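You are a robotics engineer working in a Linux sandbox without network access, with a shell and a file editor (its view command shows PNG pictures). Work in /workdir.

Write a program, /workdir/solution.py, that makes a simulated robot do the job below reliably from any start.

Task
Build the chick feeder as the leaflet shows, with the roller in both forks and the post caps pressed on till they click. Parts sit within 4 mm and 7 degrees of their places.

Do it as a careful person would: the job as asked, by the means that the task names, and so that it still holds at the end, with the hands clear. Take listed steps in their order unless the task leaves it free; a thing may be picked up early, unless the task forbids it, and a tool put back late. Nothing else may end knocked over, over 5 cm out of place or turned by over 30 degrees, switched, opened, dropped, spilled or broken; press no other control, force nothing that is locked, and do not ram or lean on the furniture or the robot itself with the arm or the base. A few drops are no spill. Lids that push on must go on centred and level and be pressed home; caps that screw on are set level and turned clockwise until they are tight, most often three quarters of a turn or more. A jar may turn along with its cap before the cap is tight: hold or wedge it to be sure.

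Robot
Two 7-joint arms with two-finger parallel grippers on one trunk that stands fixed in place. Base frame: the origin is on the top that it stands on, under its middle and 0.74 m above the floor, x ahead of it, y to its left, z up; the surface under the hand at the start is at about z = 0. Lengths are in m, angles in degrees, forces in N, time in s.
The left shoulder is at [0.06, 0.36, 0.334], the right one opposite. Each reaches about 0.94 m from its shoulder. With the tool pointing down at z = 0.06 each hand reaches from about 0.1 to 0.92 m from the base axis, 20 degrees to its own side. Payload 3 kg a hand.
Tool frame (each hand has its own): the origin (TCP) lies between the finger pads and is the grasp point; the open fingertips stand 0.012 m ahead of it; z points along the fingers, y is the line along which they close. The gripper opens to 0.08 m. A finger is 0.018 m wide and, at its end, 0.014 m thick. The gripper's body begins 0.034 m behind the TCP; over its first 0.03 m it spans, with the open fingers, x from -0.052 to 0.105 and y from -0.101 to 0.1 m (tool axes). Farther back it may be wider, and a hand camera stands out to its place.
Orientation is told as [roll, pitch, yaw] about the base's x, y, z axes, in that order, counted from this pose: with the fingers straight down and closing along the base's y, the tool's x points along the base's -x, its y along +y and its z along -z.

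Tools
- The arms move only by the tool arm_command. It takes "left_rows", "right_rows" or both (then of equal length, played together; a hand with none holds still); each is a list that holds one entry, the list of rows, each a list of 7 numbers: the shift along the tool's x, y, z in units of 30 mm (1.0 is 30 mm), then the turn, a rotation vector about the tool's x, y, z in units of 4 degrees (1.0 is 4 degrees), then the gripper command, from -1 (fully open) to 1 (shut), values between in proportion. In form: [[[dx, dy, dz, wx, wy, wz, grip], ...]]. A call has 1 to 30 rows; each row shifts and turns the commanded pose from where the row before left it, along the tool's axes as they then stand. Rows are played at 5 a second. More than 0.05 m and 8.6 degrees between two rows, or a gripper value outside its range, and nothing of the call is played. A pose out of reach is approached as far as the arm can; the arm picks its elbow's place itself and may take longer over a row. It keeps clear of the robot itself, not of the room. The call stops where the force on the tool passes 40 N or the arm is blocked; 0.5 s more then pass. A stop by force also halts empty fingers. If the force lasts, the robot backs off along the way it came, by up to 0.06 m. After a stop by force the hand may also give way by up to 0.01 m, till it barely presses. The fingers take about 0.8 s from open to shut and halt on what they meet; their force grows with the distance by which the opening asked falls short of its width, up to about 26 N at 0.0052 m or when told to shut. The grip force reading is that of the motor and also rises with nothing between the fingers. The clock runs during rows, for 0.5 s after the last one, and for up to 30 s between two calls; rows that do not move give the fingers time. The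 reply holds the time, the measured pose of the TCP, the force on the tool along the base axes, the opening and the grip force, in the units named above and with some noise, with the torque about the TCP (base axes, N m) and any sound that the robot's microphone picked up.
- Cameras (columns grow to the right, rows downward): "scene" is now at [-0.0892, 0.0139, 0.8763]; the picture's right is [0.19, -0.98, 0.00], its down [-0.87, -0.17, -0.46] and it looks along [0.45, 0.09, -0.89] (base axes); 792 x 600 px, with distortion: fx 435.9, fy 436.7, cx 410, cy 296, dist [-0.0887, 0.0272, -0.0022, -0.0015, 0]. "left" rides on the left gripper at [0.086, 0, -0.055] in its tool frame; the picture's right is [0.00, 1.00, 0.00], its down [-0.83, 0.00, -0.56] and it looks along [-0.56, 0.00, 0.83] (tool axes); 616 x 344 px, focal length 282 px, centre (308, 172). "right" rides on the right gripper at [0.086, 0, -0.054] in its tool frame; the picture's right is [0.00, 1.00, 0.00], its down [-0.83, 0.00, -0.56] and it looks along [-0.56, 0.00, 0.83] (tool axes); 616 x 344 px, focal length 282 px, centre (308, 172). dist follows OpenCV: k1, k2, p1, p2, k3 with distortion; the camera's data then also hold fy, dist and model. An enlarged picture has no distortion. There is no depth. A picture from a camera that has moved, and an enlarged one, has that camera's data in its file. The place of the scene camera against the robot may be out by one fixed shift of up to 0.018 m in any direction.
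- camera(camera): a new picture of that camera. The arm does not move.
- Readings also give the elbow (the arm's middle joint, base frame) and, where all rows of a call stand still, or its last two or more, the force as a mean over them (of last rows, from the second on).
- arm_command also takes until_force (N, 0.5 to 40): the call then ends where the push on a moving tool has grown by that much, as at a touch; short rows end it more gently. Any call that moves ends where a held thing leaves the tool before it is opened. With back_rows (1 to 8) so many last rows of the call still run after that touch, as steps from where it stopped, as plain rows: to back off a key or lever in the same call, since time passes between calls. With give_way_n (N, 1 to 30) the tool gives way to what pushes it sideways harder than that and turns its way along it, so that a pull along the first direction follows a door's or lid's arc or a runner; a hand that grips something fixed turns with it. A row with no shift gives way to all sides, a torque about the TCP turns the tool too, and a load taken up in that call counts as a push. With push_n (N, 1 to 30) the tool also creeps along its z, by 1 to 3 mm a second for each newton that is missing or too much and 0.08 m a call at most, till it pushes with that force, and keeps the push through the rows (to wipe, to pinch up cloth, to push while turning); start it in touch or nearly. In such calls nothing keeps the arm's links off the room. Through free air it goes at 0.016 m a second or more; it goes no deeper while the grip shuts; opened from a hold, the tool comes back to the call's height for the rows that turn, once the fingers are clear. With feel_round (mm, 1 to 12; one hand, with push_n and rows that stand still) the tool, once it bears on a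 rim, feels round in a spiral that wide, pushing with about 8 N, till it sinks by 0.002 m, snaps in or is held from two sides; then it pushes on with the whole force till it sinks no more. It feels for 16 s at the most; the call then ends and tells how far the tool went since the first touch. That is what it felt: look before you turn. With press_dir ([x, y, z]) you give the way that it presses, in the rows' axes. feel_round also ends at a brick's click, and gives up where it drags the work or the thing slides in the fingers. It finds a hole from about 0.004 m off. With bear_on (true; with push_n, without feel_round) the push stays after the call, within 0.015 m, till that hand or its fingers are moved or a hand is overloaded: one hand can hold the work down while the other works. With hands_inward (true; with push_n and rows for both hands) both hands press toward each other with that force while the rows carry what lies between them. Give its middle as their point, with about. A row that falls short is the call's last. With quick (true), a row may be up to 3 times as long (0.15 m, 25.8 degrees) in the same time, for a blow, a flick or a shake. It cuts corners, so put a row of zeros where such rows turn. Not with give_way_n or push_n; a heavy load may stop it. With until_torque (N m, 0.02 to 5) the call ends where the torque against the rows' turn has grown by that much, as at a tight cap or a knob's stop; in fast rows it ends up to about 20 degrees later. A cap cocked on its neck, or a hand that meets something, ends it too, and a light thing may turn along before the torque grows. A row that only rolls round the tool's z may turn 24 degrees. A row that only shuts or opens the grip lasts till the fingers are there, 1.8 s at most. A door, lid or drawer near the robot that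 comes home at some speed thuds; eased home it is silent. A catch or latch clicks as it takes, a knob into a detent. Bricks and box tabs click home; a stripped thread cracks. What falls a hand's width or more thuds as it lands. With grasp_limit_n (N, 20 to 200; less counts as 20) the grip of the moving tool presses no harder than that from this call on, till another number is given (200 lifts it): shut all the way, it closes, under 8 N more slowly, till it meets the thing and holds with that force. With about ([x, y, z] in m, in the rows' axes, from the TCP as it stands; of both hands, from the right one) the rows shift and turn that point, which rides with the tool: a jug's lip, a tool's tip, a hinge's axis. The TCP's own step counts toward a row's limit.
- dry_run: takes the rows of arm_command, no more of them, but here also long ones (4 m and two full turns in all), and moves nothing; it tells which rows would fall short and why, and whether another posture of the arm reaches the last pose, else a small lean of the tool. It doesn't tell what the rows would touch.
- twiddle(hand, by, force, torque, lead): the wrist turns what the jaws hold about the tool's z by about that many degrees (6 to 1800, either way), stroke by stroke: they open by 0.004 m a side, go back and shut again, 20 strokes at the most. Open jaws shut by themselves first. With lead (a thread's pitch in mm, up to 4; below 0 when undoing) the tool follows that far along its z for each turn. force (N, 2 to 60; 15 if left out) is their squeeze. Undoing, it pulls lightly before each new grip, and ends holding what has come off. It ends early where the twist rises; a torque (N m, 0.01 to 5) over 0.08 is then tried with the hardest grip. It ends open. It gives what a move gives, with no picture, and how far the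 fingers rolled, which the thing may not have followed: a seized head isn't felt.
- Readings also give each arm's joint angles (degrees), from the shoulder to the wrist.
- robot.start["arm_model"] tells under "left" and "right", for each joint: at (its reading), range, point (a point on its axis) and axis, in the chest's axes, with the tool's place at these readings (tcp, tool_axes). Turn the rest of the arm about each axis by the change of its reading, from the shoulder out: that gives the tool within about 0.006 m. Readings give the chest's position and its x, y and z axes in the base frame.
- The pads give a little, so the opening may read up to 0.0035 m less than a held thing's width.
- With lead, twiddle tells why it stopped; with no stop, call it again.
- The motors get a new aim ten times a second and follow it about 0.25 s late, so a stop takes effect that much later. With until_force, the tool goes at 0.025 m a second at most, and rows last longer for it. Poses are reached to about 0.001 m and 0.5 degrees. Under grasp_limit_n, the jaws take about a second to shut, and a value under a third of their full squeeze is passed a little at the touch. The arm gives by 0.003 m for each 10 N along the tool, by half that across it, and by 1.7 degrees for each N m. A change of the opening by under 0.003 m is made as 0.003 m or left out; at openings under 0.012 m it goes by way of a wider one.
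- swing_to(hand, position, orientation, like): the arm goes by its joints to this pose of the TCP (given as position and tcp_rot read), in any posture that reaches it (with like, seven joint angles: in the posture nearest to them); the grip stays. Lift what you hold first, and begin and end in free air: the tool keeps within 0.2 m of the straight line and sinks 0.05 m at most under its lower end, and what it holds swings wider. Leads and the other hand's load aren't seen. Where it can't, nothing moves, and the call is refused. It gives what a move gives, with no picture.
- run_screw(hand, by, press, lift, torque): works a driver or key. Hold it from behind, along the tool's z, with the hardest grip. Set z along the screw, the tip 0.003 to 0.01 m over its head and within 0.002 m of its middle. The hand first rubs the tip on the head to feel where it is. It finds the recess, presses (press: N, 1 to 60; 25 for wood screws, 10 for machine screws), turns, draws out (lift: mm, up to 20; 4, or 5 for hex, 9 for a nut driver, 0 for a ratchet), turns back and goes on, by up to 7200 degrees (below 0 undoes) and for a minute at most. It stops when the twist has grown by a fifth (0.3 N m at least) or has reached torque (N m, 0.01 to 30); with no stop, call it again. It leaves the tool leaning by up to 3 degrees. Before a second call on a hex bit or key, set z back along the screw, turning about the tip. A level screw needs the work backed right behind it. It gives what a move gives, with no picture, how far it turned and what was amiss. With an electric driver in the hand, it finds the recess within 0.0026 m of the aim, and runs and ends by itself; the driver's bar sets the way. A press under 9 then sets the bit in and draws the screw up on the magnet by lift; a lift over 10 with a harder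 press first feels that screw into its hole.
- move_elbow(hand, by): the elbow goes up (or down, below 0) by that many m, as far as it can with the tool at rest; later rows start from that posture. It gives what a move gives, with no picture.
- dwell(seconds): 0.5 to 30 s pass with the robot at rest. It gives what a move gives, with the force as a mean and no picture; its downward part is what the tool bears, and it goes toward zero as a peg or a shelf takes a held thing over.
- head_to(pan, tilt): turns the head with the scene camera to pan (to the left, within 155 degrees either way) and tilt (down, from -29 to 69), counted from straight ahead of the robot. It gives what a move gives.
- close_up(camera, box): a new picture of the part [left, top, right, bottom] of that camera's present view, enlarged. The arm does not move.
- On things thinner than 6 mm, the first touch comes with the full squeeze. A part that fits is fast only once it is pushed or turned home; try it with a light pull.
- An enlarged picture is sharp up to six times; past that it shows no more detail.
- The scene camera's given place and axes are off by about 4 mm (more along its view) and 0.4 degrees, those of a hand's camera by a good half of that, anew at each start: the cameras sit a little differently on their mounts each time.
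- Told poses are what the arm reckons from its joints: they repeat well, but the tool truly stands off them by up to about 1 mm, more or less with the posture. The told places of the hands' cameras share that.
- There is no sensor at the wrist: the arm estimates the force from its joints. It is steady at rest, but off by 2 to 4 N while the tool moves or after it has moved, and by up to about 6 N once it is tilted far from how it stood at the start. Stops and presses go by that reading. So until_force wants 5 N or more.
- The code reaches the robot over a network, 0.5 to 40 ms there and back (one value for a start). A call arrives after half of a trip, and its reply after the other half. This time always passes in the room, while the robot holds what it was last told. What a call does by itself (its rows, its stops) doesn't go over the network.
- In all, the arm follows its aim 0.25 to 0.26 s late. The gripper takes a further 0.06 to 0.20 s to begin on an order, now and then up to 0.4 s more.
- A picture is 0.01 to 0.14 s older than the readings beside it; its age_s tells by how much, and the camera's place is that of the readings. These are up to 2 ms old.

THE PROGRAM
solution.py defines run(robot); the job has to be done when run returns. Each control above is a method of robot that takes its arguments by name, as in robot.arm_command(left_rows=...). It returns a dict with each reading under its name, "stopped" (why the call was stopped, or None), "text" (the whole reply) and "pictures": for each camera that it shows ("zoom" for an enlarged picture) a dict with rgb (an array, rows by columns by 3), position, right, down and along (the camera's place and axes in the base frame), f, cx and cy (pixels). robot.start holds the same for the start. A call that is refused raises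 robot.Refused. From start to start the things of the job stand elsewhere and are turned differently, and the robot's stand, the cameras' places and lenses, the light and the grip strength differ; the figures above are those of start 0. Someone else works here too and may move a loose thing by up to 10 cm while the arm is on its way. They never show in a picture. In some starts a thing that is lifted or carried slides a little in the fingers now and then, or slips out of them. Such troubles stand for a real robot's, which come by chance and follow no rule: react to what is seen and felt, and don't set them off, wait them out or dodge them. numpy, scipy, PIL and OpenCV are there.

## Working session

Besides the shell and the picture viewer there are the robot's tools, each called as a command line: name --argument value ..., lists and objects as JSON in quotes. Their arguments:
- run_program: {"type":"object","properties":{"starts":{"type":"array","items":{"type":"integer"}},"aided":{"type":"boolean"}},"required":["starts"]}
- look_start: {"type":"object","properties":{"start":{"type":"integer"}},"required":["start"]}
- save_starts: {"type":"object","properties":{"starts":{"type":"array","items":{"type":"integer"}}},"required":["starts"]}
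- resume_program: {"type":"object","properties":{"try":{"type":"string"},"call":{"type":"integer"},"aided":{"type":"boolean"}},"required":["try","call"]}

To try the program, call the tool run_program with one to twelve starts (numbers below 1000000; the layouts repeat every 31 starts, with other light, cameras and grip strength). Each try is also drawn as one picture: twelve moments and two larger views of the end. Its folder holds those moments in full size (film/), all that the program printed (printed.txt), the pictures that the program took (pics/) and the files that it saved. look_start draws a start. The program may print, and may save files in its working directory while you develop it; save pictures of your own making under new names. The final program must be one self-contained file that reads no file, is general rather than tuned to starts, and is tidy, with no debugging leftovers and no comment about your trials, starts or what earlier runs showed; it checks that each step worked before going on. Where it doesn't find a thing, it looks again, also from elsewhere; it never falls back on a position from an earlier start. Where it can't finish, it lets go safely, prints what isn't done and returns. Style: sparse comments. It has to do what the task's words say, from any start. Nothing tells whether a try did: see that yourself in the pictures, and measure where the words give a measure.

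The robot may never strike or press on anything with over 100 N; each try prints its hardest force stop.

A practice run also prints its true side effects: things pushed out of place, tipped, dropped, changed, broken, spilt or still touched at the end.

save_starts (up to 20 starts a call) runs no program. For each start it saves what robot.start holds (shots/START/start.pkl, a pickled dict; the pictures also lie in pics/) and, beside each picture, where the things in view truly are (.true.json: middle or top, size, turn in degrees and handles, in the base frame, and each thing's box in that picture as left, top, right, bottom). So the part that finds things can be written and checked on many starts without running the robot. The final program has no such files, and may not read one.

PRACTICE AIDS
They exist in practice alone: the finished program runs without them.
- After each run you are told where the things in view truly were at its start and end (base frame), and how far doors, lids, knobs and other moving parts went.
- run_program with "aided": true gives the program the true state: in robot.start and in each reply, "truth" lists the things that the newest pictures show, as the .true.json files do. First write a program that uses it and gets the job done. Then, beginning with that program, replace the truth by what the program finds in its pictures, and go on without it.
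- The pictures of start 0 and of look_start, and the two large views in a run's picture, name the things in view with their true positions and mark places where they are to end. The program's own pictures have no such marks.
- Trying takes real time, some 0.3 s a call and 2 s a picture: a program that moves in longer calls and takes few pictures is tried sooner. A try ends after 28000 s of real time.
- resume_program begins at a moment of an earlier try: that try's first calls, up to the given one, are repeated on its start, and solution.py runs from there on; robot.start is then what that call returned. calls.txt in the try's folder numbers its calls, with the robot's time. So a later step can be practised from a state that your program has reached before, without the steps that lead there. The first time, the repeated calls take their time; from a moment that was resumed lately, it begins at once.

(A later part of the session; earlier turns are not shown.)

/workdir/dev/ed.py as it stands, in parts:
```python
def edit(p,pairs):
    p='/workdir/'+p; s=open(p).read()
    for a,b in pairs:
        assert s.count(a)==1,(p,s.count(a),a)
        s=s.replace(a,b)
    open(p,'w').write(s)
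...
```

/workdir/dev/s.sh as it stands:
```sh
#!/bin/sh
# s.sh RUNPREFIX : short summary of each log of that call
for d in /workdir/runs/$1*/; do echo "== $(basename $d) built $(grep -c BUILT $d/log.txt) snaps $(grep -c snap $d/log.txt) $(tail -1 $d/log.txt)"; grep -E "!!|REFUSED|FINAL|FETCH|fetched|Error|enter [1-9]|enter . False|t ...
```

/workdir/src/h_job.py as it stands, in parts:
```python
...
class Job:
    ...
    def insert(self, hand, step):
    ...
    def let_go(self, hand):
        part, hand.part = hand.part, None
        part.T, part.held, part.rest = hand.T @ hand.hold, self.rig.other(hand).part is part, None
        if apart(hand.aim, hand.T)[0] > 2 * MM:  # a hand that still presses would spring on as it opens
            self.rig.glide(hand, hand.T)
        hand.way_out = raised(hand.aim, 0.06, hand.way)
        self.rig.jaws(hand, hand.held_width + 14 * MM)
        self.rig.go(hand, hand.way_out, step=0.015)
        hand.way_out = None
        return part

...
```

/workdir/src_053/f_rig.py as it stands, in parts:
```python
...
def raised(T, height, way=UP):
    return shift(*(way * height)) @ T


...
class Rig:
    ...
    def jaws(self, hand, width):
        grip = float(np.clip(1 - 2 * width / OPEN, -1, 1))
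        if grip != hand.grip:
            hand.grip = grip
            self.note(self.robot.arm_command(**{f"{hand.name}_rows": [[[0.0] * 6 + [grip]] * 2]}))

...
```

```bash
cd /workdir && cat > solution.py <<'E'
def run(robot):
    def probe(t,r):
        c=robot.camera(camera='scene')
        print(t,r['right_position'],r['right_tcp_rot'],r['right_wrist_force'],r['right_gripper_width'],[(x['name'][-4:],x['centre'],x['tilt']) for x in c['truth'] if x['name'] in('post cap','forked post','guard roller') and x['centre'][1]>0.05])
    probe('eased',robot.start)
    g=1-2*0.0471/0.08
    probe('open',robot.arm_command(right_rows=[[[0.0]*6+[g]]*2]))
    probe('up',robot.arm_command(right_rows=[[[0,0,-0.5,0,0,0,g]]*4]))
E
```

```text
(no output)
```

resume_program --try "055_start198" --call 482 --aided true

```text
start 198: the program ran to its end; ended at 579 s after 5 calls; force stops 0; side effects: none; picture: runs/058_start198/film.png
truly, at the start (base frame, m): feed trough middle [0.116, 0.03, 0.02], turned 80.0 degrees; wire hoop middle [0.415, -0.149, 0.052], turned -90.0 degrees; wire hoop middle [0.415, -0.193, 0.052], turned -90.0 degrees; wire hoop middle [0.415, -0.237, 0.052], turned -90.0 degrees; wire hoop middle [0.415, -0.281, 0.052], turned -90.0 degrees; wire hoop middle [0.415, -0.325, 0.052], turned -90.0 degrees; trough divider middle [0.28, -0.15, 0.033], turned -90.0 degrees; forked post middle [0.375, 0.48, 0.076], turned -90.0 degrees; trough divider middle [0.28, -0.2, 0.033], turned -90.0 degrees; forked post middle [0.375, 0.405, 0.076], turned -90.0 degrees; guard roller middle [0.34, 0.335, 0.017], turned 0.0 degrees; post cap middle [0.317, -0.277, 0.009], turned 115.0 degrees; post cap middle [0.22, -0.019, 0.009],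 turned 33.0 degrees; leaflet middle [0.621, -0.003, 0.133], turned -85.0 degrees; feeder base middle [0.385, 0.09, 0.019], turned -90.0 degrees
truly, at the end (base frame, m): feed trough middle [0.385, 0.089, 0.051], turned 90.0 degrees; wire hoop middle [0.386, 0.042, 0.064], turned -90.0 degrees; wire hoop middle [0.386, -0.006, 0.064], turned -90.0 degrees; wire hoop middle [0.385, 0.092, 0.064], turned -90.0 degrees; wire hoop middle [0.384, 0.138, 0.064], turned -90.0 degrees; wire hoop middle [0.385, 0.186, 0.064], turned -89.0 degrees; trough divider middle [0.386, 0.065, 0.063], turned -90.0 degrees; forked post middle [0.385, -0.053, 0.087], turned 90.0 degrees; trough divider middle [0.386, 0.113, 0.063], turned -90.0 degrees; forked post middle [0.385, 0.232, 0.087], turned -90.0 degrees; guard roller middle [0.385, 0.089, 0.136], turned -90.0 degrees; post cap middle [0.385, -0.053, 0.16], turned -180.0 degrees; post cap middle [0.385, 0.23, 0.16], turned 0.0 degrees; feeder base middle [0.385, 0.09, 0.019], turned -90.0 degrees; leaflet middle [0.621, -0.003, 0.133], turned -85.0 degrees
eased [0.3848, 0.2345, 0.1656] [0.1, -0.4, -0.1] [-0.1, -0.7, -0.3] 0.0331 [('post', [0.385, 0.234, 0.087], 0), ('ller', [0.385, 0.092, 0.136], 0), (' cap', [0.385, 0.234, 0.16], 0)]
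open [0.3848, 0.2345, 0.1656] [0.2, -0.9, -0.1] [0.0, 0.2, -1.8] 0.047 [('post', [0.385, 0.232, 0.087], 1), ('ller', [0.385, 0.089, 0.136], 0), (' cap', [0.385, 0.23, 0.16], 1)]
up [0.384, 0.2346, 0.2256] [0.1, -0.9, -0.1] [2.3, 0.6, -1.2] 0.047 [('post', [0.385, 0.232, 0.087], 1), ('ller', [0.385, 0.089, 0.136], 0), (' cap', [0.385, 0.23, 0.16], 1)]
```

```bash
cd /workdir && cat > solution.py <<'E'
def run(robot):
    def probe(t,r):
        c=robot.camera(camera='scene')
        print(t,r['right_position'],r['right_wrist_force'],r['right_ft_torque'],r['right_gripper_width'],r['right_grasp_force'],[(x['name'][-4:],x['centre'][1]) for x in c['truth'] if x['name'] in('post cap','guard roller') and x['centre'][1]>0.05])
    probe('eased',robot.start)
    for w in (0.030,0.033,0.0362,0.0394,0.0471):
        probe(w,robot.arm_command(right_rows=[[[0.0]*6+[1-2*w/0.08]]]))
E
```

```text
(no output)
```

resume_program --try "055_start198" --call 482 --aided true

```text
start 198: the program ran to its end; ended at 583 s after 11 calls; force stops 0; side effects: none; picture: runs/059_start198/film.png
truly, at the start (base frame, m): feed trough middle [0.116, 0.03, 0.02], turned 80.0 degrees; wire hoop middle [0.415, -0.149, 0.052], turned -90.0 degrees; wire hoop middle [0.415, -0.193, 0.052], turned -90.0 degrees; wire hoop middle [0.415, -0.237, 0.052], turned -90.0 degrees; wire hoop middle [0.415, -0.281, 0.052], turned -90.0 degrees; wire hoop middle [0.415, -0.325, 0.052], turned -90.0 degrees; trough divider middle [0.28, -0.15, 0.033], turned -90.0 degrees; forked post middle [0.375, 0.48, 0.076], turned -90.0 degrees; trough divider middle [0.28, -0.2, 0.033], turned -90.0 degrees; forked post middle [0.375, 0.405, 0.076], turned -90.0 degrees; guard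 roller middle [0.34, 0.335, 0.017], turned 0.0 degrees; post cap middle [0.317, -0.277, 0.009], turned 115.0 degrees; post cap middle [0.22, -0.019, 0.009], turned 33.0 degrees; leaflet middle [0.621, -0.003, 0.133], turned -85.0 degrees; feeder base middle [0.385, 0.09, 0.019], turned -90.0 degrees
truly, at the end (base frame, m): feed trough middle [0.385, 0.089, 0.051], turned 90.0 degrees; wire hoop middle [0.386, 0.042, 0.064], turned -90.0 degrees; wire hoop middle [0.386, -0.006, 0.064], turned -90.0 degrees; wire hoop middle [0.385, 0.092, 0.064], turned -90.0 degrees; wire hoop middle [0.384, 0.138, 0.064], turned -90.0 degrees; wire hoop middle [0.385, 0.186, 0.064], turned -89.0 degrees; trough divider middle [0.386, 0.065, 0.063], turned -90.0 degrees; forked post middle [0.385, -0.053, 0.087], turned 90.0 degrees; trough divider middle [0.386, 0.113, 0.063], turned -90.0 degrees; forked post middle [0.385, 0.233, 0.087], turned -90.0 degrees; guard roller middle [0.385, 0.091, 0.136], turned -90.0 degrees; post cap middle [0.385, -0.053, 0.16], turned -180.0 degrees; post cap middle [0.385, 0.233, 0.16], turned 0.0 degrees; feeder base middle [0.385, 0.09, 0.019], turned -90.0 degrees; leaflet middle [0.621, -0.003, 0.133], turned -85.0 degrees
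eased [0.3848, 0.2345, 0.1656] [-0.1, -0.7, -0.3] [-0.06, 0.07, -0.11] 0.0331 32.7 [('ller', 0.092), (' cap', 0.234)]
0.03 [0.3846, 0.2345, 0.1657] [-0.3, 0.1, -1.0] [-0.16, 0.11, -0.1] 0.0334 14.3 [('ller', 0.092), (' cap', 0.234)]
0.033 [0.3847, 0.2347, 0.1657] [0.5, 0.6, -1.0] [-0.26, 0.09, -0.09] 0.0331 31.8 [('ller', 0.092), (' cap', 0.235)]
0.0362 [0.3847, 0.2347, 0.1657] [0.4, 1.0, -1.1] [-0.25, 0.04, -0.1] 0.036 0.4 [('ller', 0.092), (' cap', 0.233)]
0.0394 [0.3847, 0.2347, 0.1657] [0.5, 1.0, -1.1] [-0.23, 0.04, -0.1] 0.0389 0.0 [('ller', 0.091), (' cap', 0.233)]
0.0471 [0.3846, 0.2347, 0.1657] [0.4, 1.0, -1.2] [-0.23, 0.03, -0.12] 0.047 0.0 [('ller', 0.091), (' cap', 0.233)]
```

```bash
cd /workdir && sed -i 's/for w in (.*):/for w in (0.0351,0.0471):/' solution.py
```

```text
(no output)
```

resume_program --try "055_start198" --call 482 --aided true

```text
start 198: the program ran to its end; ended at 579 s after 5 calls; force stops 0; side effects: none; picture: runs/060_start198/film.png
truly, at the start (base frame, m): feed trough middle [0.116, 0.03, 0.02], turned 80.0 degrees; wire hoop middle [0.415, -0.149, 0.052], turned -90.0 degrees; wire hoop middle [0.415, -0.193, 0.052], turned -90.0 degrees; wire hoop middle [0.415, -0.237, 0.052], turned -90.0 degrees; wire hoop middle [0.415, -0.281, 0.052], turned -90.0 degrees; wire hoop middle [0.415, -0.325, 0.052], turned -90.0 degrees; trough divider middle [0.28, -0.15, 0.033], turned -90.0 degrees; forked post middle [0.375, 0.48, 0.076], turned -90.0 degrees; trough divider middle [0.28, -0.2, 0.033], turned -90.0 degrees; forked post middle [0.375, 0.405, 0.076], turned -90.0 degrees; guard roller middle [0.34, 0.335, 0.017], turned 0.0 degrees; post cap middle [0.317, -0.277, 0.009], turned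 115.0 degrees; post cap middle [0.22, -0.019, 0.009], turned 33.0 degrees; leaflet middle [0.621, -0.003, 0.133], turned -85.0 degrees; feeder base middle [0.385, 0.09, 0.019], turned -90.0 degrees
truly, at the end (base frame, m): feed trough middle [0.385, 0.089, 0.051], turned 90.0 degrees; wire hoop middle [0.386, 0.042, 0.064], turned -90.0 degrees; wire hoop middle [0.386, -0.006, 0.064], turned -90.0 degrees; wire hoop middle [0.385, 0.092, 0.064], turned -90.0 degrees; wire hoop middle [0.384, 0.138, 0.064], turned -90.0 degrees; wire hoop middle [0.385, 0.186, 0.064], turned -89.0 degrees; trough divider middle [0.386, 0.065, 0.063], turned -90.0 degrees; forked post middle [0.385, -0.053, 0.087], turned 90.0 degrees; trough divider middle [0.386, 0.113, 0.063], turned -90.0 degrees; forked post middle [0.385, 0.234, 0.087], turned -90.0 degrees; guard roller middle [0.385, 0.089, 0.136], turned -90.0 degrees; post cap middle [0.385, -0.053, 0.16], turned -180.0 degrees; post cap middle [0.385, 0.234, 0.16], turned 0.0 degrees; feeder base middle [0.385, 0.09, 0.019], turned -90.0 degrees; leaflet middle [0.621, -0.003, 0.133], turned -85.0 degrees
eased [0.3848, 0.2345, 0.1656] [-0.1, -0.7, -0.3] [-0.06, 0.07, -0.11] 0.0331 32.7 [('ller', 0.092), (' cap', 0.234)]
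0.0351 [0.3852, 0.2351, 0.1658] [0.2, 0.0, -1.4] [-0.08, -0.02, 0.04] 0.035 0.1 [('ller', 0.089), (' cap', 0.234)]
0.0471 [0.3852, 0.2351, 0.1658] [0.2, 0.1, -1.3] [-0.08, -0.02, 0.04] 0.047 0.1 [('ller', 0.089), (' cap', 0.234)]
```

```bash
cd /workdir && python3 - <<'E'
import sys; sys.path.insert(0,'dev')
from ed import edit
edit('src/h_job.py',[
("""        hand.way_out = raised(hand.aim, 0.06, hand.way)
        self.rig.jaws(hand, hand.held_width + 14 * MM)
""","""        hand.way_out = raised(hand.aim, 0.06, hand.way)
        if hand.held_width > 12 * MM:  # jaws that part at once can flick a light part aside
            self.rig.jaws(hand, hand.held_width + 2 * MM)
        self.rig.jaws(hand, hand.held_width + 14 * MM)
"""),
])
E
grep -n "held_width" src/*.py; dev/build.sh dev/dbg.py
```

```text
src/f_rig.py:31:        self.part = self.hold = self.held_width = self.way_out = None
src/f_rig.py:45:        return self.width < self.held_width - min(self.held_width / 2, 6 * MM)
src/h_job.py:308:        hand.part, hand.held_width, part.held = part, hand.width, True
src/h_job.py:487:        if hand.held_width > 12 * MM:  # jaws that part at once can flick a light part aside
src/h_job.py:488:            self.rig.jaws(hand, hand.held_width + 2 * MM)
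src/h_job.py:489:        self.rig.jaws(hand, hand.held_width + 14 * MM)
```

run_program --starts '[194,203,204,205,206,207,208,209,210,211,212,213]' --aided true

```text
start 194: the program ran to its end; ended at 654 s after 510 calls; force stops 0; side effects: none; picture: runs/061_start194/film.png
truly, at the start (base frame, m): feed trough middle [0.187, 0.125, 0.02], turned -119.0 degrees; wire hoop middle [0.415, -0.15, 0.052], turned -90.0 degrees; wire hoop middle [0.415, -0.194, 0.052], turned -90.0 degrees; wire hoop middle [0.415, -0.238, 0.052], turned -90.0 degrees; wire hoop middle [0.415, -0.282, 0.052], turned -90.0 degrees; wire hoop middle [0.415, -0.326, 0.052], turned -90.0 degrees; trough divider middle [0.28, -0.15, 0.033], turned -90.0 degrees; forked post middle [0.375, 0.48, 0.076], turned -90.0 degrees; trough divider middle [0.28, -0.2, 0.033], turned -90.0 degrees; forked post middle [0.375, 0.405, 0.076], turned -90.0 degrees; guard roller middle [0.525, 0.197, 0.013], turned -82.0 degrees; post cap middle [0.62, -0.265, 0.009], turned 53.0 degrees; post cap middle [0.263, -0.417, 0.009], turned 110.0 degrees; leaflet middle [0.676, 0.087, 0.133], turned -90.0 degrees; feeder base middle [0.385, 0.09, 0.019], turned -90.0 degrees
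truly, at the end (base frame, m): feed trough middle [0.385, 0.091, 0.051], turned -90.0 degrees; wire hoop middle [0.385, -0.006, 0.064], turned -90.0 degrees; wire hoop middle [0.385, 0.041, 0.064], turned -90.0 degrees; wire hoop middle [0.385, 0.09, 0.064], turned -90.0 degrees; wire hoop middle [0.385, 0.138, 0.064], turned -90.0 degrees; wire hoop middle [0.384, 0.186, 0.064], turned -90.0 degrees; trough divider middle [0.385, 0.066, 0.063], turned -90.0 degrees; forked post middle [0.385, -0.053, 0.087], turned 90.0 degrees; trough divider middle [0.384, 0.115, 0.063], turned -90.0 degrees; forked post middle [0.385, 0.233, 0.087], turned -90.0 degrees; guard roller middle [0.385, 0.088, 0.136], turned -90.0 degrees; post cap middle [0.385, -0.053, 0.16], turned 90.0 degrees; post cap middle [0.385, 0.233, 0.16], turned 91.0 degrees
The feeder is built.

start 203: the program ran to its end; ended at 639 s after 510 calls; force stops 0; side effects: none; picture: runs/061_start203/film.png
truly, at the start (base frame, m): feed trough middle [0.138, 0.053, 0.02], turned -107.0 degrees; wire hoop middle [0.415, -0.249, 0.052], turned -90.0 degrees; wire hoop middle [0.415, -0.293, 0.052], turned -90.0 degrees; wire hoop middle [0.415, -0.337, 0.052], turned -90.0 degrees; wire hoop middle [0.415, -0.381, 0.052], turned -90.0 degrees; wire hoop middle [0.415, -0.425, 0.052], turned -90.0 degrees; trough divider middle [0.28, -0.25, 0.033], turned -90.0 degrees; forked post middle [0.375, 0.38, 0.076], turned -90.0 degrees; trough divider middle [0.28, -0.3, 0.033], turned -90.0 degrees; forked post middle [0.375, 0.305, 0.076], turned -90.0 degrees; guard roller middle [0.504, 0.026, 0.013], turned -98.0 degrees; post cap middle [0.304, -0.406, 0.009], turned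 64.0 degrees; post cap middle [0.119, -0.195, 0.009], turned -3.0 degrees; leaflet middle [0.666, -0.072, 0.133], turned -88.0 degrees; feeder base middle [0.385, -0.01, 0.019], turned -90.0 degrees
truly, at the end (base frame, m): feed trough middle [0.385, -0.011, 0.051], turned -90.0 degrees; wire hoop middle [0.385, -0.106, 0.064], turned -90.0 degrees; wire hoop middle [0.386, -0.06, 0.064], turned -90.0 degrees; wire hoop middle [0.385, -0.009, 0.064], turned -90.0 degrees; wire hoop middle [0.385, 0.086, 0.064], turned -90.0 degrees; wire hoop middle [0.386, 0.038, 0.064], turned -90.0 degrees; trough divider middle [0.385, -0.035, 0.063], turned -90.0 degrees; forked post middle [0.385, 0.133, 0.087], turned -90.0 degrees; trough divider middle [0.385, 0.013, 0.063], turned -90.0 degrees; forked post middle [0.385, -0.153, 0.087], turned -91.0 degrees; guard roller middle [0.385, -0.01, 0.136], turned 90.0 degrees; post cap middle [0.385, 0.133, 0.16], turned 0.0 degrees; post cap middle [0.385, -0.153, 0.16], turned -1.0 degrees
The feeder is built.

start 204: the program ran to its end; ended at 645 s after 530 calls; force stops 0; side effects: none; picture: runs/061_start204/film.png
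truly, at the start (base frame, m): feed trough middle [0.134, 0.129, 0.02], turned 90.0 degrees; wire hoop middle [0.415, -0.05, 0.052], turned -90.0 degrees; wire hoop middle [0.415, -0.094, 0.052], turned -90.0 degrees; wire hoop middle [0.415, -0.138, 0.052], turned -90.0 degrees; wire hoop middle [0.415, -0.182, 0.052], turned -90.0 degrees; wire hoop middle [0.415, -0.226, 0.052], turned -90.0 degrees; trough divider middle [0.28, -0.05, 0.033], turned -90.0 degrees; forked post middle [0.375, 0.58, 0.076], turned -90.0 degrees; trough divider middle [0.28, -0.1, 0.033], turned -90.0 degrees; forked post middle [0.375, 0.505, 0.076], turned -90.0 degrees; guard roller middle [0.265, 0.17, 0.013], turned -95.0 degrees; post cap middle [0.196, -0.105, 0.009], turned -38.0 degrees; post cap middle [0.056, -0.179, 0.009], turned -87.0 degrees; leaflet middle [0.653, 0.135, 0.133], turned -94.0 degrees; feeder base middle [0.385, 0.19, 0.019], turned -90.0 degrees
truly, at the end (base frame, m): feed trough middle [0.384, 0.19, 0.051], turned 90.0 degrees; wire hoop middle [0.385, 0.092, 0.064], turned -90.0 degrees; wire hoop middle [0.386, 0.14, 0.064], turned -90.0 degrees; wire hoop middle [0.384, 0.239, 0.064], turned -90.0 degrees; wire hoop middle [0.385, 0.19, 0.064], turned -90.0 degrees; wire hoop middle [0.385, 0.286, 0.064], turned -90.0 degrees; trough divider middle [0.385, 0.166, 0.063], turned -91.0 degrees; forked post middle [0.385, 0.047, 0.087], turned 90.0 degrees; trough divider middle [0.384, 0.214, 0.063], turned -90.0 degrees; forked post middle [0.385, 0.333, 0.087], turned -90.0 degrees; guard roller middle [0.385, 0.192, 0.136], turned -90.0 degrees; post cap middle [0.385, 0.047, 0.16], turned 0.0 degrees; post cap middle [0.385, 0.333,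 0.16], turned 179.0 degrees
The feeder is built.

start 205: the program ran to its end; ended at 648 s after 535 calls; force stops 0; side effects: none; picture: runs/061_start205/film.png
truly, at the start (base frame, m): feed trough middle [0.176, 0.002, 0.02], turned 100.0 degrees; wire hoop middle [0.415, -0.249, 0.052], turned -90.0 degrees; wire hoop middle [0.415, -0.293, 0.052], turned -90.0 degrees; wire hoop middle [0.415, -0.337, 0.052], turned -90.0 degrees; wire hoop middle [0.415, -0.381, 0.052], turned -90.0 degrees; wire hoop middle [0.415, -0.425, 0.052], turned -90.0 degrees; trough divider middle [0.28, -0.25, 0.033], turned -90.0 degrees; forked post middle [0.375, 0.38, 0.076], turned -90.0 degrees; trough divider middle [0.28, -0.3, 0.033], turned -90.0 degrees; forked post middle [0.375, 0.305, 0.076], turned -90.0 degrees; guard roller middle [0.528, 0.249, 0.013], turned 89.0 degrees; post cap middle [0.32, -0.354, 0.009], turned -5.0 degrees; post cap middle [0.316, -0.455, 0.009], turned -134.0 degrees; leaflet middle [0.643, -0.14, 0.133], turned -91.0 degrees; feeder base middle [0.385, -0.01, 0.019], turned -90.0 degrees
truly, at the end (base frame, m): feed trough middle [0.385, -0.01, 0.051], turned 90.0 degrees; wire hoop middle [0.385, -0.106, 0.064], turned -90.0 degrees; wire hoop middle [0.385, -0.056, 0.064], turned -90.0 degrees; wire hoop middle [0.385, -0.01, 0.064], turned -90.0 degrees; wire hoop middle [0.385, 0.086, 0.064], turned -90.0 degrees; wire hoop middle [0.384, 0.038, 0.064], turned -90.0 degrees; trough divider middle [0.385, -0.034, 0.063], turned -90.0 degrees; forked post middle [0.385, 0.133, 0.087], turned -90.0 degrees; trough divider middle [0.384, 0.014, 0.063], turned -90.0 degrees; forked post middle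 [0.385, -0.153, 0.087], turned -90.0 degrees; guard roller middle [0.386, -0.011, 0.136], turned 90.0 degrees; post cap middle [0.385, 0.133, 0.16], turned 1.0 degrees; post cap middle [0.385, -0.153, 0.16], turned 180.0 degrees
The feeder is built.

start 206: the program ran to its end; ended at 574 s after 478 calls; force stops 0; side effects: none; picture: runs/061_start206/film.png
truly, at the start (base frame, m): feed trough middle [0.134, 0.087, 0.02], turned 104.0 degrees; wire hoop middle [0.415, -0.15, 0.052], turned -90.0 degrees; wire hoop middle [0.415, -0.194, 0.052], turned -90.0 degrees; wire hoop middle [0.415, -0.238, 0.052], turned -90.0 degrees; wire hoop middle [0.415, -0.282, 0.052], turned -90.0 degrees; wire hoop middle [0.415, -0.326, 0.052], turned -90.0 degrees; trough divider middle [0.28, -0.15, 0.033], turned -90.0 degrees; forked post middle [0.375, 0.48, 0.076], turned -90.0 degrees; trough divider middle [0.28, -0.2, 0.033], turned -90.0 degrees; forked post middle [0.375, 0.405, 0.076], turned -90.0 degrees; guard roller middle [0.34, 0.335, 0.017], turned 0.0 degrees; post cap middle [0.236, -0.021, 0.009], turned 57.0 degrees; post cap middle [0.31, -0.278, 0.009], turned 20.0 degrees; leaflet middle [0.615, 0.076, 0.133], turned -99.0 degrees; feeder base middle [0.385, 0.09, 0.019], turned -90.0 degrees
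truly, at the end (base frame, m): feed trough middle [0.385, 0.091, 0.051], turned 90.0 degrees; wire hoop middle [0.385, 0.09, 0.064], turned -90.0 degrees; wire hoop middle [0.385, -0.006, 0.064], turned -90.0 degrees; wire hoop middle [0.385, 0.041, 0.064], turned -90.0 degrees; wire hoop middle [0.385, 0.138, 0.064], turned -90.0 degrees; wire hoop middle [0.386, 0.185, 0.064], turned -90.0 degrees; trough divider middle [0.385, 0.067, 0.063], turned -90.0 degrees; forked post middle [0.385, -0.053, 0.087], turned 90.0 degrees; trough divider middle [0.385, 0.114, 0.063], turned -90.0 degrees; forked post middle [0.385, 0.233, 0.087], turned -90.0 degrees; guard roller middle [0.385, 0.091, 0.136], turned -90.0 degrees; post cap middle [0.385, 0.233, 0.16], turned 90.0 degrees; post cap middle [0.385, -0.053, 0.16], turned 0.0 degrees
The feeder is built.

start 207: the program ran to its end; ended at 571 s after 460 calls; force stops 0; side effects: none; picture: runs/061_start207/film.png
truly, at the start (base frame, m): feed trough middle [0.171, 0.153, 0.02], turned -112.0 degrees; wire hoop middle [0.415, -0.15, 0.052], turned -90.0 degrees; wire hoop middle [0.415, -0.194, 0.052], turned -90.0 degrees; wire hoop middle [0.415, -0.238, 0.052], turned -90.0 degrees; wire hoop middle [0.415, -0.282, 0.052], turned -90.0 degrees; wire hoop middle [0.415, -0.326, 0.052], turned -90.0 degrees; trough divider middle [0.28, -0.15, 0.033], turned -90.0 degrees; forked post middle [0.375, 0.48, 0.076], turned -90.0 degrees; trough divider middle [0.28, -0.2, 0.033], turned -90.0 degrees; forked post middle [0.375, 0.405, 0.076], turned -90.0 degrees; guard roller middle [0.34, 0.335, 0.017], turned 0.0 degrees; post cap middle [0.357, -0.426, 0.009], turned -149.0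 degrees; post cap middle [0.216, -0.024, 0.009], turned -155.0 degrees; leaflet middle [0.617, 0.003, 0.133], turned -78.0 degrees; feeder base middle [0.385, 0.09, 0.019], turned -90.0 degrees
truly, at the end (base frame, m): feed trough middle [0.384, 0.091, 0.051], turned -90.0 degrees; wire hoop middle [0.385, 0.091, 0.064], turned -90.0 degrees; wire hoop middle [0.385, -0.005, 0.064], turned -90.0 degrees; wire hoop middle [0.385, 0.043, 0.064], turned -90.0 degrees; wire hoop middle [0.385, 0.14, 0.064], turned -90.0 degrees; wire hoop middle [0.386, 0.187, 0.064], turned -90.0 degrees; trough divider middle [0.385, 0.067, 0.063], turned -90.0 degrees; forked post middle [0.385, -0.053, 0.087], turned 90.0 degrees; trough divider middle [0.384, 0.115, 0.063], turned -90.0 degrees; forked post middle [0.385, 0.233, 0.087], turned -90.0 degrees; guard roller middle [0.385, 0.092, 0.136], turned -90.0 degrees; post cap middle [0.385, 0.233, 0.16], turned 91.0 degrees; post cap middle [0.385, -0.052, 0.16], turned -180.0 degrees
The feeder is built.

start 208: the program ran to its end; ended at 607 s after 501 calls; force stops 0; side effects: none; picture: runs/061_start208/film.png
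truly, at the start (base frame, m): feed trough middle [0.237, 0.162, 0.02], turned 104.0 degrees; wire hoop middle [0.415, -0.05, 0.052], turned -90.0 degrees; wire hoop middle [0.415, -0.094, 0.052], turned -90.0 degrees; wire hoop middle [0.415, -0.138, 0.052], turned -90.0 degrees; wire hoop middle [0.415, -0.182, 0.052], turned -90.0 degrees; wire hoop middle [0.415, -0.226, 0.052], turned -90.0 degrees; trough divider middle [0.28, -0.05, 0.033], turned -90.0 degrees; forked post middle [0.375, 0.58, 0.076], turned -90.0 degrees; trough divider middle [0.28, -0.1, 0.033], turned -90.0 degrees; forked post middle [0.375, 0.505, 0.076], turned -90.0 degrees; guard roller middle [0.34, 0.435, 0.017], turned 0.0 degrees; post cap middle [0.064, 0.056, 0.009], turned -2.0 degrees; post cap middle [0.181, 0.0, 0.009], turned 102.0 degrees; feeder base middle [0.385, 0.19, 0.019], turned -90.0 degrees; leaflet middle [0.665, 0.287, 0.133], turned -89.0 degrees
truly, at the end (base frame, m): feed trough middle [0.385, 0.191, 0.051], turned 90.0 degrees; wire hoop middle [0.385, 0.239, 0.064], turned -90.0 degrees; wire hoop middle [0.385, 0.094, 0.064], turned -90.0 degrees; wire hoop middle [0.385, 0.142, 0.064], turned -91.0 degrees; wire hoop middle [0.385, 0.192, 0.064], turned -90.0 degrees; wire hoop middle [0.385, 0.286, 0.064], turned -90.0 degrees; trough divider middle [0.386, 0.166, 0.063], turned -90.0 degrees; forked post middle [0.385, 0.047, 0.087], turned 90.0 degrees; trough divider middle [0.386, 0.215, 0.063], turned -90.0 degrees; forked post middle [0.385, 0.333, 0.087], turned -90.0 degrees; guard roller middle [0.386, 0.19, 0.136], turned 90.0 degrees; post cap middle [0.385, 0.333, 0.16], turned 90.0 degrees; post cap middle [0.385, 0.047, 0.16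], turned 90.0 degrees
The feeder is built.

start 209: the program ran to its end; ended at 619 s after 499 calls; force stops 0; side effects: none; picture: runs/061_start209/film.png
truly, at the start (base frame, m): feed trough middle [0.149, 0.111, 0.02], turned -11.0 degrees; wire hoop middle [0.415, -0.15, 0.052], turned -90.0 degrees; wire hoop middle [0.415, -0.194, 0.052], turned -90.0 degrees; wire hoop middle [0.415, -0.238, 0.052], turned -90.0 degrees; wire hoop middle [0.415, -0.282, 0.052], turned -90.0 degrees; wire hoop middle [0.415, -0.326, 0.052], turned -90.0 degrees; trough divider middle [0.28, -0.15, 0.033], turned -90.0 degrees; forked post middle [0.375, 0.48, 0.076], turned -90.0 degrees; trough divider middle [0.28, -0.2, 0.033], turned -90.0 degrees; forked post middle [0.375, 0.405, 0.076], turned -90.0 degrees; guard roller middle [0.34, 0.335, 0.017], turned 0.0 degrees; post cap middle [0.233, -0.091, 0.009], turned 102.0 degrees; post cap middle [0.195, -0.223, 0.009], turned -144.0 degrees; leaflet middle [0.601, 0.012, 0.133], turned -83.0 degrees; feeder base middle [0.385, 0.09, 0.019], turned -90.0 degrees
truly, at the end (base frame, m): feed trough middle [0.386, 0.091, 0.051], turned -90.0 degrees; wire hoop middle [0.386, -0.007, 0.064], turned -90.0 degrees; wire hoop middle [0.385, 0.042, 0.064], turned -90.0 degrees; wire hoop middle [0.385, 0.092, 0.064], turned -90.0 degrees; wire hoop middle [0.385, 0.139, 0.064], turned -90.0 degrees; wire hoop middle [0.385, 0.186, 0.064], turned -90.0 degrees; trough divider middle [0.386, 0.066, 0.063], turned -90.0 degrees; forked post middle [0.385, -0.053, 0.087], turned 90.0 degrees; trough divider middle [0.385, 0.114, 0.063], turned -90.0 degrees; forked post middle [0.385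, 0.233, 0.087], turned -90.0 degrees; guard roller middle [0.386, 0.092, 0.136], turned -90.0 degrees; post cap middle [0.385, 0.233, 0.16], turned -179.0 degrees; post cap middle [0.385, -0.053, 0.16], turned -90.0 degrees
The feeder is built.

start 210: the program ran to its end; ended at 634 s after 505 calls; force stops 0; side effects: none; picture: runs/061_start210/film.png
truly, at the start (base frame, m): feed trough middle [0.176, 0.132, 0.02], turned 54.0 degrees; wire hoop middle [0.415, -0.149, 0.052], turned -90.0 degrees; wire hoop middle [0.415, -0.193, 0.052], turned -90.0 degrees; wire hoop middle [0.415, -0.237, 0.052], turned -90.0 degrees; wire hoop middle [0.415, -0.281, 0.052], turned -90.0 degrees; wire hoop middle [0.415, -0.325, 0.052], turned -90.0 degrees; trough divider middle [0.28, -0.15, 0.033], turned -90.0 degrees; forked post middle [0.375, 0.48, 0.076], turned -90.0 degrees; trough divider middle [0.28, -0.2, 0.033], turned -90.0 degrees; forked post middle [0.375, 0.405, 0.076], turned -90.0 degrees; guard roller middle [0.34, 0.335, 0.017], turned 0.0 degrees; post cap middle [0.139, -0.05, 0.009], turned -106.0 degrees; post cap middle [0.307, -0.356, 0.009], turned 144.0 degrees; leaflet middle [0.67, 0.016, 0.133], turned -81.0 degrees; feeder base middle [0.385, 0.09, 0.019], turned -90.0 degrees
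truly, at the end (base frame, m): feed trough middle [0.386, 0.09, 0.051], turned 90.0 degrees; wire hoop middle [0.385, -0.004, 0.064], turned -90.0 degrees; wire hoop middle [0.385, 0.043, 0.064], turned -90.0 degrees; wire hoop middle [0.385, 0.088, 0.064], turned -90.0 degrees; wire hoop middle [0.385, 0.138, 0.064], turned -90.0 degrees; wire hoop middle [0.386, 0.188, 0.064], turned -90.0 degrees; trough divider middle [0.386, 0.066, 0.063], turned -90.0 degrees; forked post middle [0.385, -0.053, 0.087], turned 90.0 degrees; trough divider middle [0.386, 0.114, 0.063], turned -90.0 degrees; forked post middle [0.385, 0.233, 0.087], turned -90.0 degrees; guard roller middle [0.385, 0.091, 0.136], turned -90.0 degrees; post cap middle [0.385, 0.233, 0.16], turned -90.0 degrees; post cap middle [0.385, -0.052, 0.16], turned -180.0 degrees
The feeder is built.

start 211: the program ran to its end; ended at 609 s after 485 calls; force stops 0; side effects: none; picture: runs/061_start211/film.png
truly, at the start (base frame, m): feed trough middle [0.151, 0.118, 0.02], turned -123.0 degrees; wire hoop middle [0.415, -0.049, 0.052], turned -90.0 degrees; wire hoop middle [0.415, -0.093, 0.052], turned -90.0 degrees; wire hoop middle [0.415, -0.137, 0.052], turned -90.0 degrees; wire hoop middle [0.415, -0.181, 0.052], turned -90.0 degrees; wire hoop middle [0.415, -0.225, 0.052], turned -90.0 degrees; trough divider middle [0.28, -0.05, 0.033], turned -90.0 degrees; forked post middle [0.375, 0.58, 0.076], turned -90.0 degrees; trough divider middle [0.28, -0.1, 0.033], turned -90.0 degrees; forked post middle [0.375, 0.505, 0.076], turned -90.0 degrees; guard roller middle [0.256, 0.52, 0.013], turned 118.0 degrees; post cap middle [0.101, -0.055, 0.009], turned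 52.0 degrees; post cap middle [0.101, -0.177, 0.009], turned -37.0 degrees; leaflet middle [0.626, 0.198, 0.133], turned -96.0 degrees; feeder base middle [0.385, 0.19, 0.019], turned -90.0 degrees
truly, at the end (base frame, m): feed trough middle [0.386, 0.19, 0.051], turned 90.0 degrees; wire hoop middle [0.385, 0.094, 0.064], turned -90.0 degrees; wire hoop middle [0.385, 0.141, 0.064], turned -90.0 degrees; wire hoop middle [0.385, 0.238, 0.064], turned -90.0 degrees; wire hoop middle [0.386, 0.19, 0.064], turned -90.0 degrees; wire hoop middle [0.385, 0.286, 0.064], turned -90.0 degrees; trough divider middle [0.386, 0.166, 0.063], turned -90.0 degrees; forked post middle [0.385, 0.047, 0.087], turned 90.0 degrees; trough divider middle [0.386, 0.214, 0.063], turned -90.0 degrees; forked post middle [0.385, 0.333, 0.087], turned -90.0 degrees; guard roller middle [0.385, 0.189, 0.136], turned 90.0 degrees; post cap middle [0.385, 0.333, 0.16], turned 89.0 degrees; post cap middle [0.385, 0.047, 0.16], turned -90.0 degrees
The feeder is built.

start 212: the program ran to its end; ended at 816 s after 600 calls; force stops 0; side effects: none; picture: runs/061_start212/film.png
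truly, at the start (base frame, m): feed trough middle [0.163, 0.148, 0.02], turned 143.0 degrees; wire hoop middle [0.415, -0.149, 0.052], turned -90.0 degrees; wire hoop middle [0.415, -0.193, 0.052], turned -90.0 degrees; wire hoop middle [0.415, -0.237, 0.052], turned -90.0 degrees; wire hoop middle [0.415, -0.281, 0.052], turned -90.0 degrees; wire hoop middle [0.415, -0.325, 0.052], turned -90.0 degrees; trough divider middle [0.28, -0.15, 0.033], turned -90.0 degrees; forked post middle [0.375, 0.48, 0.076], turned -90.0 degrees; trough divider middle [0.28, -0.2, 0.033], turned -90.0 degrees; forked post middle [0.375, 0.405, 0.076], turned -90.0 degrees; guard roller middle [0.227, 0.429, 0.013], turned 78.0 degrees; post cap middle [0.424, -0.406, 0.009], turned -170.0 degrees; post cap middle [0.226, -0.058, 0.009], turned 38.0 degrees; leaflet middle [0.633, 0.09, 0.133], turned -80.0 degrees; feeder base middle [0.385, 0.09, 0.019], turned -90.0 degrees
truly, at the end (base frame, m): feed trough middle [0.385, 0.09, 0.051], turned 90.0 degrees; wire hoop middle [0.385, -0.006, 0.064], turned -90.0 degrees; wire hoop middle [0.385, 0.044, 0.064], turned -90.0 degrees; wire hoop middle [0.385, 0.091, 0.064], turned -90.0 degrees; wire hoop middle [0.385, 0.138, 0.064], turned -90.0 degrees; wire hoop middle [0.385, 0.186, 0.064], turned -90.0 degrees; trough divider middle [0.386, 0.066, 0.063], turned -90.0 degrees; forked post middle [0.385, -0.053, 0.087], turned 90.0 degrees; trough divider middle [0.385, 0.114, 0.063], turned -90.0 degrees; forked post middle [0.385, 0.233, 0.087], turned -89.0 degrees; guard roller middle [0.386, 0.089, 0.136], turned 90.0 degrees; post cap middle [0.385, -0.053, 0.16], turned -90.0 degrees; post cap middle [0.385,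 0.233, 0.16], turned 1.0 degrees
The feeder is built.

start 213: the program ran to its end; ended at 591 s after 480 calls; force stops 0; side effects: none; picture: runs/061_start213/film.png
truly, at the start (base frame, m): feed trough middle [0.186, 0.121, 0.02], turned 130.0 degrees; wire hoop middle [0.415, -0.15, 0.052], turned -90.0 degrees; wire hoop middle [0.415, -0.194, 0.052], turned -90.0 degrees; wire hoop middle [0.415, -0.238, 0.052], turned -90.0 degrees; wire hoop middle [0.415, -0.282, 0.052], turned -90.0 degrees; wire hoop middle [0.415, -0.326, 0.052], turned -90.0 degrees; trough divider middle [0.28, -0.15, 0.033], turned -90.0 degrees; forked post middle [0.375, 0.48, 0.076], turned -90.0 degrees; trough divider middle [0.28, -0.2, 0.033], turned -90.0 degrees; forked post middle [0.375, 0.405, 0.076], turned -90.0 degrees; guard roller middle [0.34, 0.335, 0.017], turned 0.0 degrees; post cap middle [0.087, -0.135, 0.009], turned -71.0 degrees; post cap middle [0.52, -0.31, 0.009], turned -42.0 degrees; leaflet middle [0.609, 0.168, 0.133], turned -90.0 degrees; feeder base middle [0.385, 0.09, 0.019], turned -90.0 degrees
truly, at the end (base frame, m): feed trough middle [0.385, 0.09, 0.051], turned 90.0 degrees; wire hoop middle [0.385, -0.006, 0.064], turned -90.0 degrees; wire hoop middle [0.385, 0.042, 0.064], turned -90.0 degrees; wire hoop middle [0.385, 0.09, 0.064], turned -90.0 degrees; wire hoop middle [0.385, 0.14, 0.064], turned -90.0 degrees; wire hoop middle [0.385, 0.186, 0.064], turned -90.0 degrees; trough divider middle [0.386, 0.066, 0.063], turned -91.0 degrees; forked post middle [0.385, -0.053, 0.087], turned 90.0 degrees; trough divider middle [0.386, 0.114, 0.063], turned -90.0 degrees; forked post middle [0.386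, 0.233, 0.087], turned -90.0 degrees; guard roller middle [0.385, 0.092, 0.136], turned -90.0 degrees; post cap middle [0.386, 0.233, 0.16], turned 0.0 degrees; post cap middle [0.385, -0.052, 0.16], turned 0.0 degrees
The feeder is built.
```

```bash
cd /workdir && cp -r src src_061; N=8 W=120 dev/s.sh 061 | grep -v "REFUSED\|cannot swing"; cat > dev/an.sh <<'E'
#!/bin/sh
# an.sh RUNPREFIX.. : steps that needed more than one try
for p in "$@"; do for f in /workdir/runs/$p*/log.txt; do awk -v f=$(basename $(dirname $f)) '/PICK/ {k=$4} /enter [0-9]+ False/ {n[k]++} /hook/ {h++} END {for (k in n) s=s" "k":"n[k]; if (s) print f, s}' $f; done; done
E
chmod +x dev/an.sh; dev/an.sh 044 046 048 051 053 055 061
```

```text
== 061_start194 built 13 snaps 2 END t=654 calls 510 real 1071 cpu 98
 FETCH roller [524.1 196.8 15.0][0.0 0.0 -82.0]
 fetched True [670.4 400.2 13.0][-0.0 -0.3 8.2]
 enter 0 False -0.2
 enter 1 True -3.7
 FINAL trough 1.0/0 divider 1.4/0 hoop 1.0/2 post 0.5/0 roller 2.0/0 cap 0.0/0
== 061_start203 built 13 snaps 2 END t=639 calls 510 real 1001 cpu 89
 FETCH roller [502.8 25.9 15.0][0.0 0.0 81.8]
 fetched True [550.4 358.6 13.0][0.1 -0.0 81.8]
 FINAL trough 1.0/0 divider 1.0/0 hoop 2.2/2 post 0.5/0 roller 0.0/0 cap 0.0/0
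== 061_start204 built 13 snaps 2 END t=645 calls 530 real 1087 cpu 99
 FETCH roller [264.9 170.5 15.0][0.0 0.0 -95.5]
 fetched True [229.7 160.1 13.0][0.1 0.0 -95.5]
 !! Moved the hoop has been moved
 FINAL trough 1.0/0 divider 1.0/0 hoop 2.2/3 post 0.5/0 roller 2.0/0 cap 0.0/0
== 061_start205 built 13 snaps 2 END t=648 calls 535 real 1081 cpu 105
 !! Moved the cap lies otherwise than it seemed
 !! Moved the cap has been moved
 enter 0 False -2.7
 enter 1 True -4.8
 FINAL trough 0.0/0 divider 1.0/0 hoop 2.0/2 post 0.5/0 roller 1.4/0 cap 0.0/0
== 061_start206 built 13 snaps 2 END t=574 calls 478 real 955 cpu 83
 FINAL trough 1.0/0 divider 1.0/0 hoop 1.4/2 post 0.5/0 roller 1.0/0 cap 0.0/0
== 061_start207 built 13 snaps 2 END t=571 calls 460 real 935 cpu 88
 FINAL trough 1.4/0 divider 1.4/0 hoop 2.0/2 post 0.5/0 roller 2.0/0 cap 1.0/0
== 061_start208 built 13 snaps 2 END t=607 calls 501 real 955 cpu 85
 FETCH cap [64.4 56.3 0.0][0.0 0.0 88.4]
 fetched True [230.4 -240.4 0.0][0.2 0.0 178.3]
 FINAL trough 1.0/0 divider 1.4/0 hoop 2.0/3 post 0.5/0 roller 1.0/0 cap 0.0/0
== 061_start209 built 13 snaps 2 END t=619 calls 499 real 1006 cpu 85
 enter 1 True -6.2
 enter 0 False -1.6
 enter 1 True -4.6
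 FINAL trough 1.4/0 divider 1.0/0 hoop 2.0/3 post 0.5/0 roller 2.2/0 cap 0.0/0
== 061_start210 built 13 snaps 2 END t=634 calls 505 real 996 cpu 98
 !! Dropped the roller slipped out of the fingers
 FINAL trough 1.0/0 divider 1.0/0 hoop 2.2/3 post 0.5/0 roller 1.0/54 cap 1.0/0
== 061_start211 built 13 snaps 2 END t=609 calls 485 real 985 cpu 91
 FINAL trough 1.0/0 divider 1.0/0 hoop 1.0/2 post 0.5/0 roller 1.0/0 cap 0.0/0
== 061_start212 built 13 snaps 2 END t=816 calls 600 real 1252 cpu 172
 FETCH roller [226.4 430.8 15.0][0.0 0.0 78.5]
 !! Blocked there is no clear way for the left arm
 FETCH roller [228.1 430.0 14.9][-0.2 -0.4 78.5]
 fetched True [390.5 599.3 13.0][-0.0 0.4 168.3]
== 061_start213 built 13 snaps 2 END t=590 calls 480 real 1039 cpu 116
 !! Moved the trough has been moved
 FINAL trough 0.0/0 divider 1.0/0 hoop 2.0/3 post 1.1/0 roller 2.0/0 cap 1.0/0
044_start127  cap:1
044_start129  cap:1
046_start139  cap:1
046_start142  hoop:1
046_start143  cap:1
048_start149  cap:1
048_start150  cap:1 hoop:1
051_start163  hoop:1
051_start165  hoop:1
053_start171  cap:1
053_start173  hoop:1
055_start193  cap:1
055_start194  cap:16 post:56
055_start202  cap:1
061_start194  cap:1
061_start205  cap:1
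061_start209  cap:1
```

```bash
cd /workdir && grep -v "sight\|measure\|lower\|enter\|let go\|BUILT\|until_force" runs/061_start212/log.txt | cut -c1-210 | head -40; grep -B5 -A8 "lies otherwise" runs/061_start205/log.txt | cut -c1-170
```

```text
  #13 t=39 swing l {} [408.0 26.8 175.6] F [-2.1, -0.5, -0.3] w 0.08  ['posture off 9: [41.0, 3.0, 0.8, 141.6, 20.7, 34.7, 97.3] vs [ 50.   3.  -8. 141.  21.  35.  97.]']
  #17 t=45 swing l {} [384.2 91.8 152.4] F [-2.2, -2.0, 0.4] w 0.08  ['posture off 12: [41.8, -2.0, -2.2, 152.5, -0.6, 29.4, -50.2] vs [ 30.  -2.  10. 152.  -0.  30. -50.]']
  #18 t=48 swing l {} [412.7 90.4 152.4] F [-0.6, 0.5, -0.1] w 0.08  ['posture off 21: [39.6, 1.3, -2.2, 148.1, -0.2, 30.7, -142.7] vs [  19.    1.   18.  148.   -1.   31. -142.]']
SURVEY t=82 base [385.4 90.5 37.9][-0.0 -0.0 89.9] ['t', 'd', 'd', 'h', 'h', 'h', 'h', 'h', 'p', 'p', 'c', 'c', 'r'] {'left': '[-2.2 -0.2 -0.6][0.0 -0.2 0.2]', 'right': '[-0.2 -1.0 -2.2][-0.3 0.2 0.0]', 'scene'
FETCH roller [226.4 430.8 15.0][0.0 0.0 78.5]
#36 t=82 PICK roller left cost 9.3 tool [0.0 0.0 4.9][0.0 -15.0 180.0] part [226.4 430.8 15.0][0.0 0.0 78.5]
  held [25.1] hold vs nominal [-0.34 0.01 -0.30][-0.09 0.07 0.09]
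  !! Blocked there is no clear way for the left arm
  watch 1 t=138
  REVIEWED t=160 pic 31 [('trough', '[163 149 0]'), ('divider', '[279 -199 4]'), ('divider', '[279 -149 4]'), ('post', '[375 480 3]'), ('post', '[375 405 3]'), ('cap', '[424 -405 0]'), ('cap', '[227 -58 0]'), (
FETCH roller [228.1 430.0 14.9][-0.2 -0.4 78.5]
#75 t=160 PICK roller left cost 10.3 tool [60.0 -0.0 3.0][0.0 -0.0 180.0] part [228.1 430.0 14.9][-0.2 -0.4 78.5]
  held [25.1] hold vs nominal [-0.45 -0.11 0.03][-0.10 0.24 0.11]
  #96 REFUSED swing_to {'hand': 'left', 'position': [0.3307467636755427, 0.6120513882730962, 0.05577034389563288], 'orientation': [-0.09953170095758157, -0.24370241497953107, -11.388030191608145], 'like': [-46.
  !! Refusal the left arm cannot swing there: it found no way there; nothing moved
  #97 REFUSED swing_to {'hand': 'left', 'position': [0.3697397277345337, 0.7147791442241086, 0.1019790752237873], 'orientation': [18.755413599322164, -2.396388155726492, -20.394690030005577], 'like': [-43.81399
  !! Refusal the left arm cannot swing there: it found no way there; nothing moved
  fetched True [390.5 599.3 13.0][-0.0 0.4 168.3]
#104 t=227 PICK trough right cost 0.7 tool [0.0 0.0 26.0][0.0 -0.0 180.0] part [163.1 148.9 0.0][0.0 0.0 -36.8]
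  held [55.8] hold vs nominal [0.07 -0.03 -0.25][0.08 -0.02 0.05]
#138 t=264 PICK divider left cost 0.4 tool [0.0 0.0 52.0][0.0 -0.0 -90.0] part [279.4 -149.1 4.0][0.0 0.0 89.8]
  held [4.3] hold vs nominal [0.32 -0.19 -0.06][0.21 0.00 -0.09]
#169 t=303 PICK divider left cost 0.4 tool [0.0 0.0 52.0][0.0 -0.0 -90.0] part [279.0 -198.7 4.0][0.0 0.0 90.1]
  held [4.3] hold vs nominal [0.37 -0.09 -0.61][0.10 0.15 -0.26]
#199 t=338 PICK hoop left cost 0.3 tool [0.0 0.0 93.7][0.0 -0.0 90.0] part [415.1 -146.5 3.7][0.0 3.0 -90.0]
  held [3.7] hold vs nominal [-0.47 0.20 0.33][-0.12 0.12 0.11]
#232 t=371 PICK hoop right cost 0.4 tool [0.0 0.0 93.7][0.0 -0.0 90.0] part [414.7 -190.3 3.7][0.0 -3.2 89.8]
  held [4.0] hold vs nominal [0.27 -0.35 0.27][0.21 -0.05 -0.14]
#265 t=408 PICK hoop right cost 0.4 tool [0.0 0.0 93.7][0.0 -0.0 90.0] part [414.4 -234.0 3.7][0.0 -3.2 90.0]
  held [4.0] hold vs nominal [0.13 -0.52 -0.10][0.32 -0.03 -0.10]
#294 t=440 PICK hoop left cost 0.5 tool [0.0 0.0 93.7][0.0 -0.0 90.0] part [414.8 -278.4 3.7][0.0 3.0 -90.1]
  held [3.7] hold vs nominal [-0.16 0.27 0.53][-0.17 0.13 0.13]
#329 t=480 PICK hoop left cost 0.7 tool [0.0 0.0 93.7][0.0 -0.0 90.0] part [414.0 -321.5 3.7][0.0 3.5 -90.5]
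  held [3.7] hold vs nominal [-0.07 0.32 -0.12][-0.19 -0.15 -0.21]
#360 t=516 PICK post left cost 1.6 tool [0.0 0.0 133.0][0.0 -0.0 0.0] part [375.4 480.3 3.0][0.0 0.0 88.7]
  held [25.7] hold vs nominal [-0.15 -0.58 0.19][0.25 -0.08 -0.25]
#390 t=552 PICK post right cost 1.7 tool [0.0 0.0 134.9][0.0 -15.0 180.0] part [375.3 405.0 3.0][0.0 0.0 -90.9]
  held [25.7] hold vs nominal [0.35 -0.35 0.31][0.18 0.01 0.11]
#423 t=591 PICK roller left cost 0.4 tool [0.0 0.0 3.0][0.0 -0.0 180.0] part [390.5 599.3 13.0][-0.0 0.4 168.3]
  held [25.1] hold vs nominal [-0.34 0.01 -0.38][-0.18 -0.02 0.21]
  measure pic 132 sup [0.88 0.76] [81 77 77] dhold [0.09 1.32 0.15][0.20 -0.00 0.10] vs seat [0.56 0.97 1.05][0.39 -0.25 -0.01] dbase [0.01 -0.08 0.05] err[-0.4 2.2 0.9] 
  let go, spring 3.3
  BUILT roller 0.74 [0.50 0.25 0.28][0.10 -0.00 0.02] err[-0.4 1.5 0.2] tilt 0
#402 t=489 PICK cap left cost 0.5 tool [0.0 0.0 15.0][0.0 -0.0 0.0] part [320.3 -354.5 0.0][0.0 0.0 174.4]
  sight pic 135 0.70 0.54 [-1.01 0.75 -0.23][0.01 -0.08 -0.11] err[-0.7 0.2 -0.2] tilt 0
  !! Moved the cap lies otherwise than it seemed
  REVIEWED t=505 pic 143 [('cap', '[316 -456 0]'), ('cap', '[319 -354 -0]')] missing []
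#417 t=505 PICK cap right cost 3.5 tool [0.0 0.0 16.9][-0.0 15.0 90.0] part [316.0 -455.8 0.0][0.0 0.0 -134.8]
  sight pic 143 0.72 0.76 [0.03 0.54 -0.20][-0.03 0.01 0.98] err[-0.0 -0.3 -0.2] tilt 0
  !! Moved the cap has been moved
  REVIEWED t=522 pic 152 [('cap', '[319 -354 -0]'), ('cap', '[273 -407 0]')] missing []
#432 t=522 PICK cap left cost 2.4 tool [0.0 0.0 16.9][0.0 -15.0 -90.0] part [272.5 -406.8 0.0][0.0 0.0 -49.1]
  sight pic 152 0.83 0.86 [-0.13 -0.34 -0.27][0.05 -0.05 0.04] err[-0.6 -0.2 -0.3] tilt 0
  sight pic 153 0.86 0.86 [0.01 0.02 0.11][-0.01 0.01 0.06] err[-0.6 -0.1 -0.2] tilt 0
```

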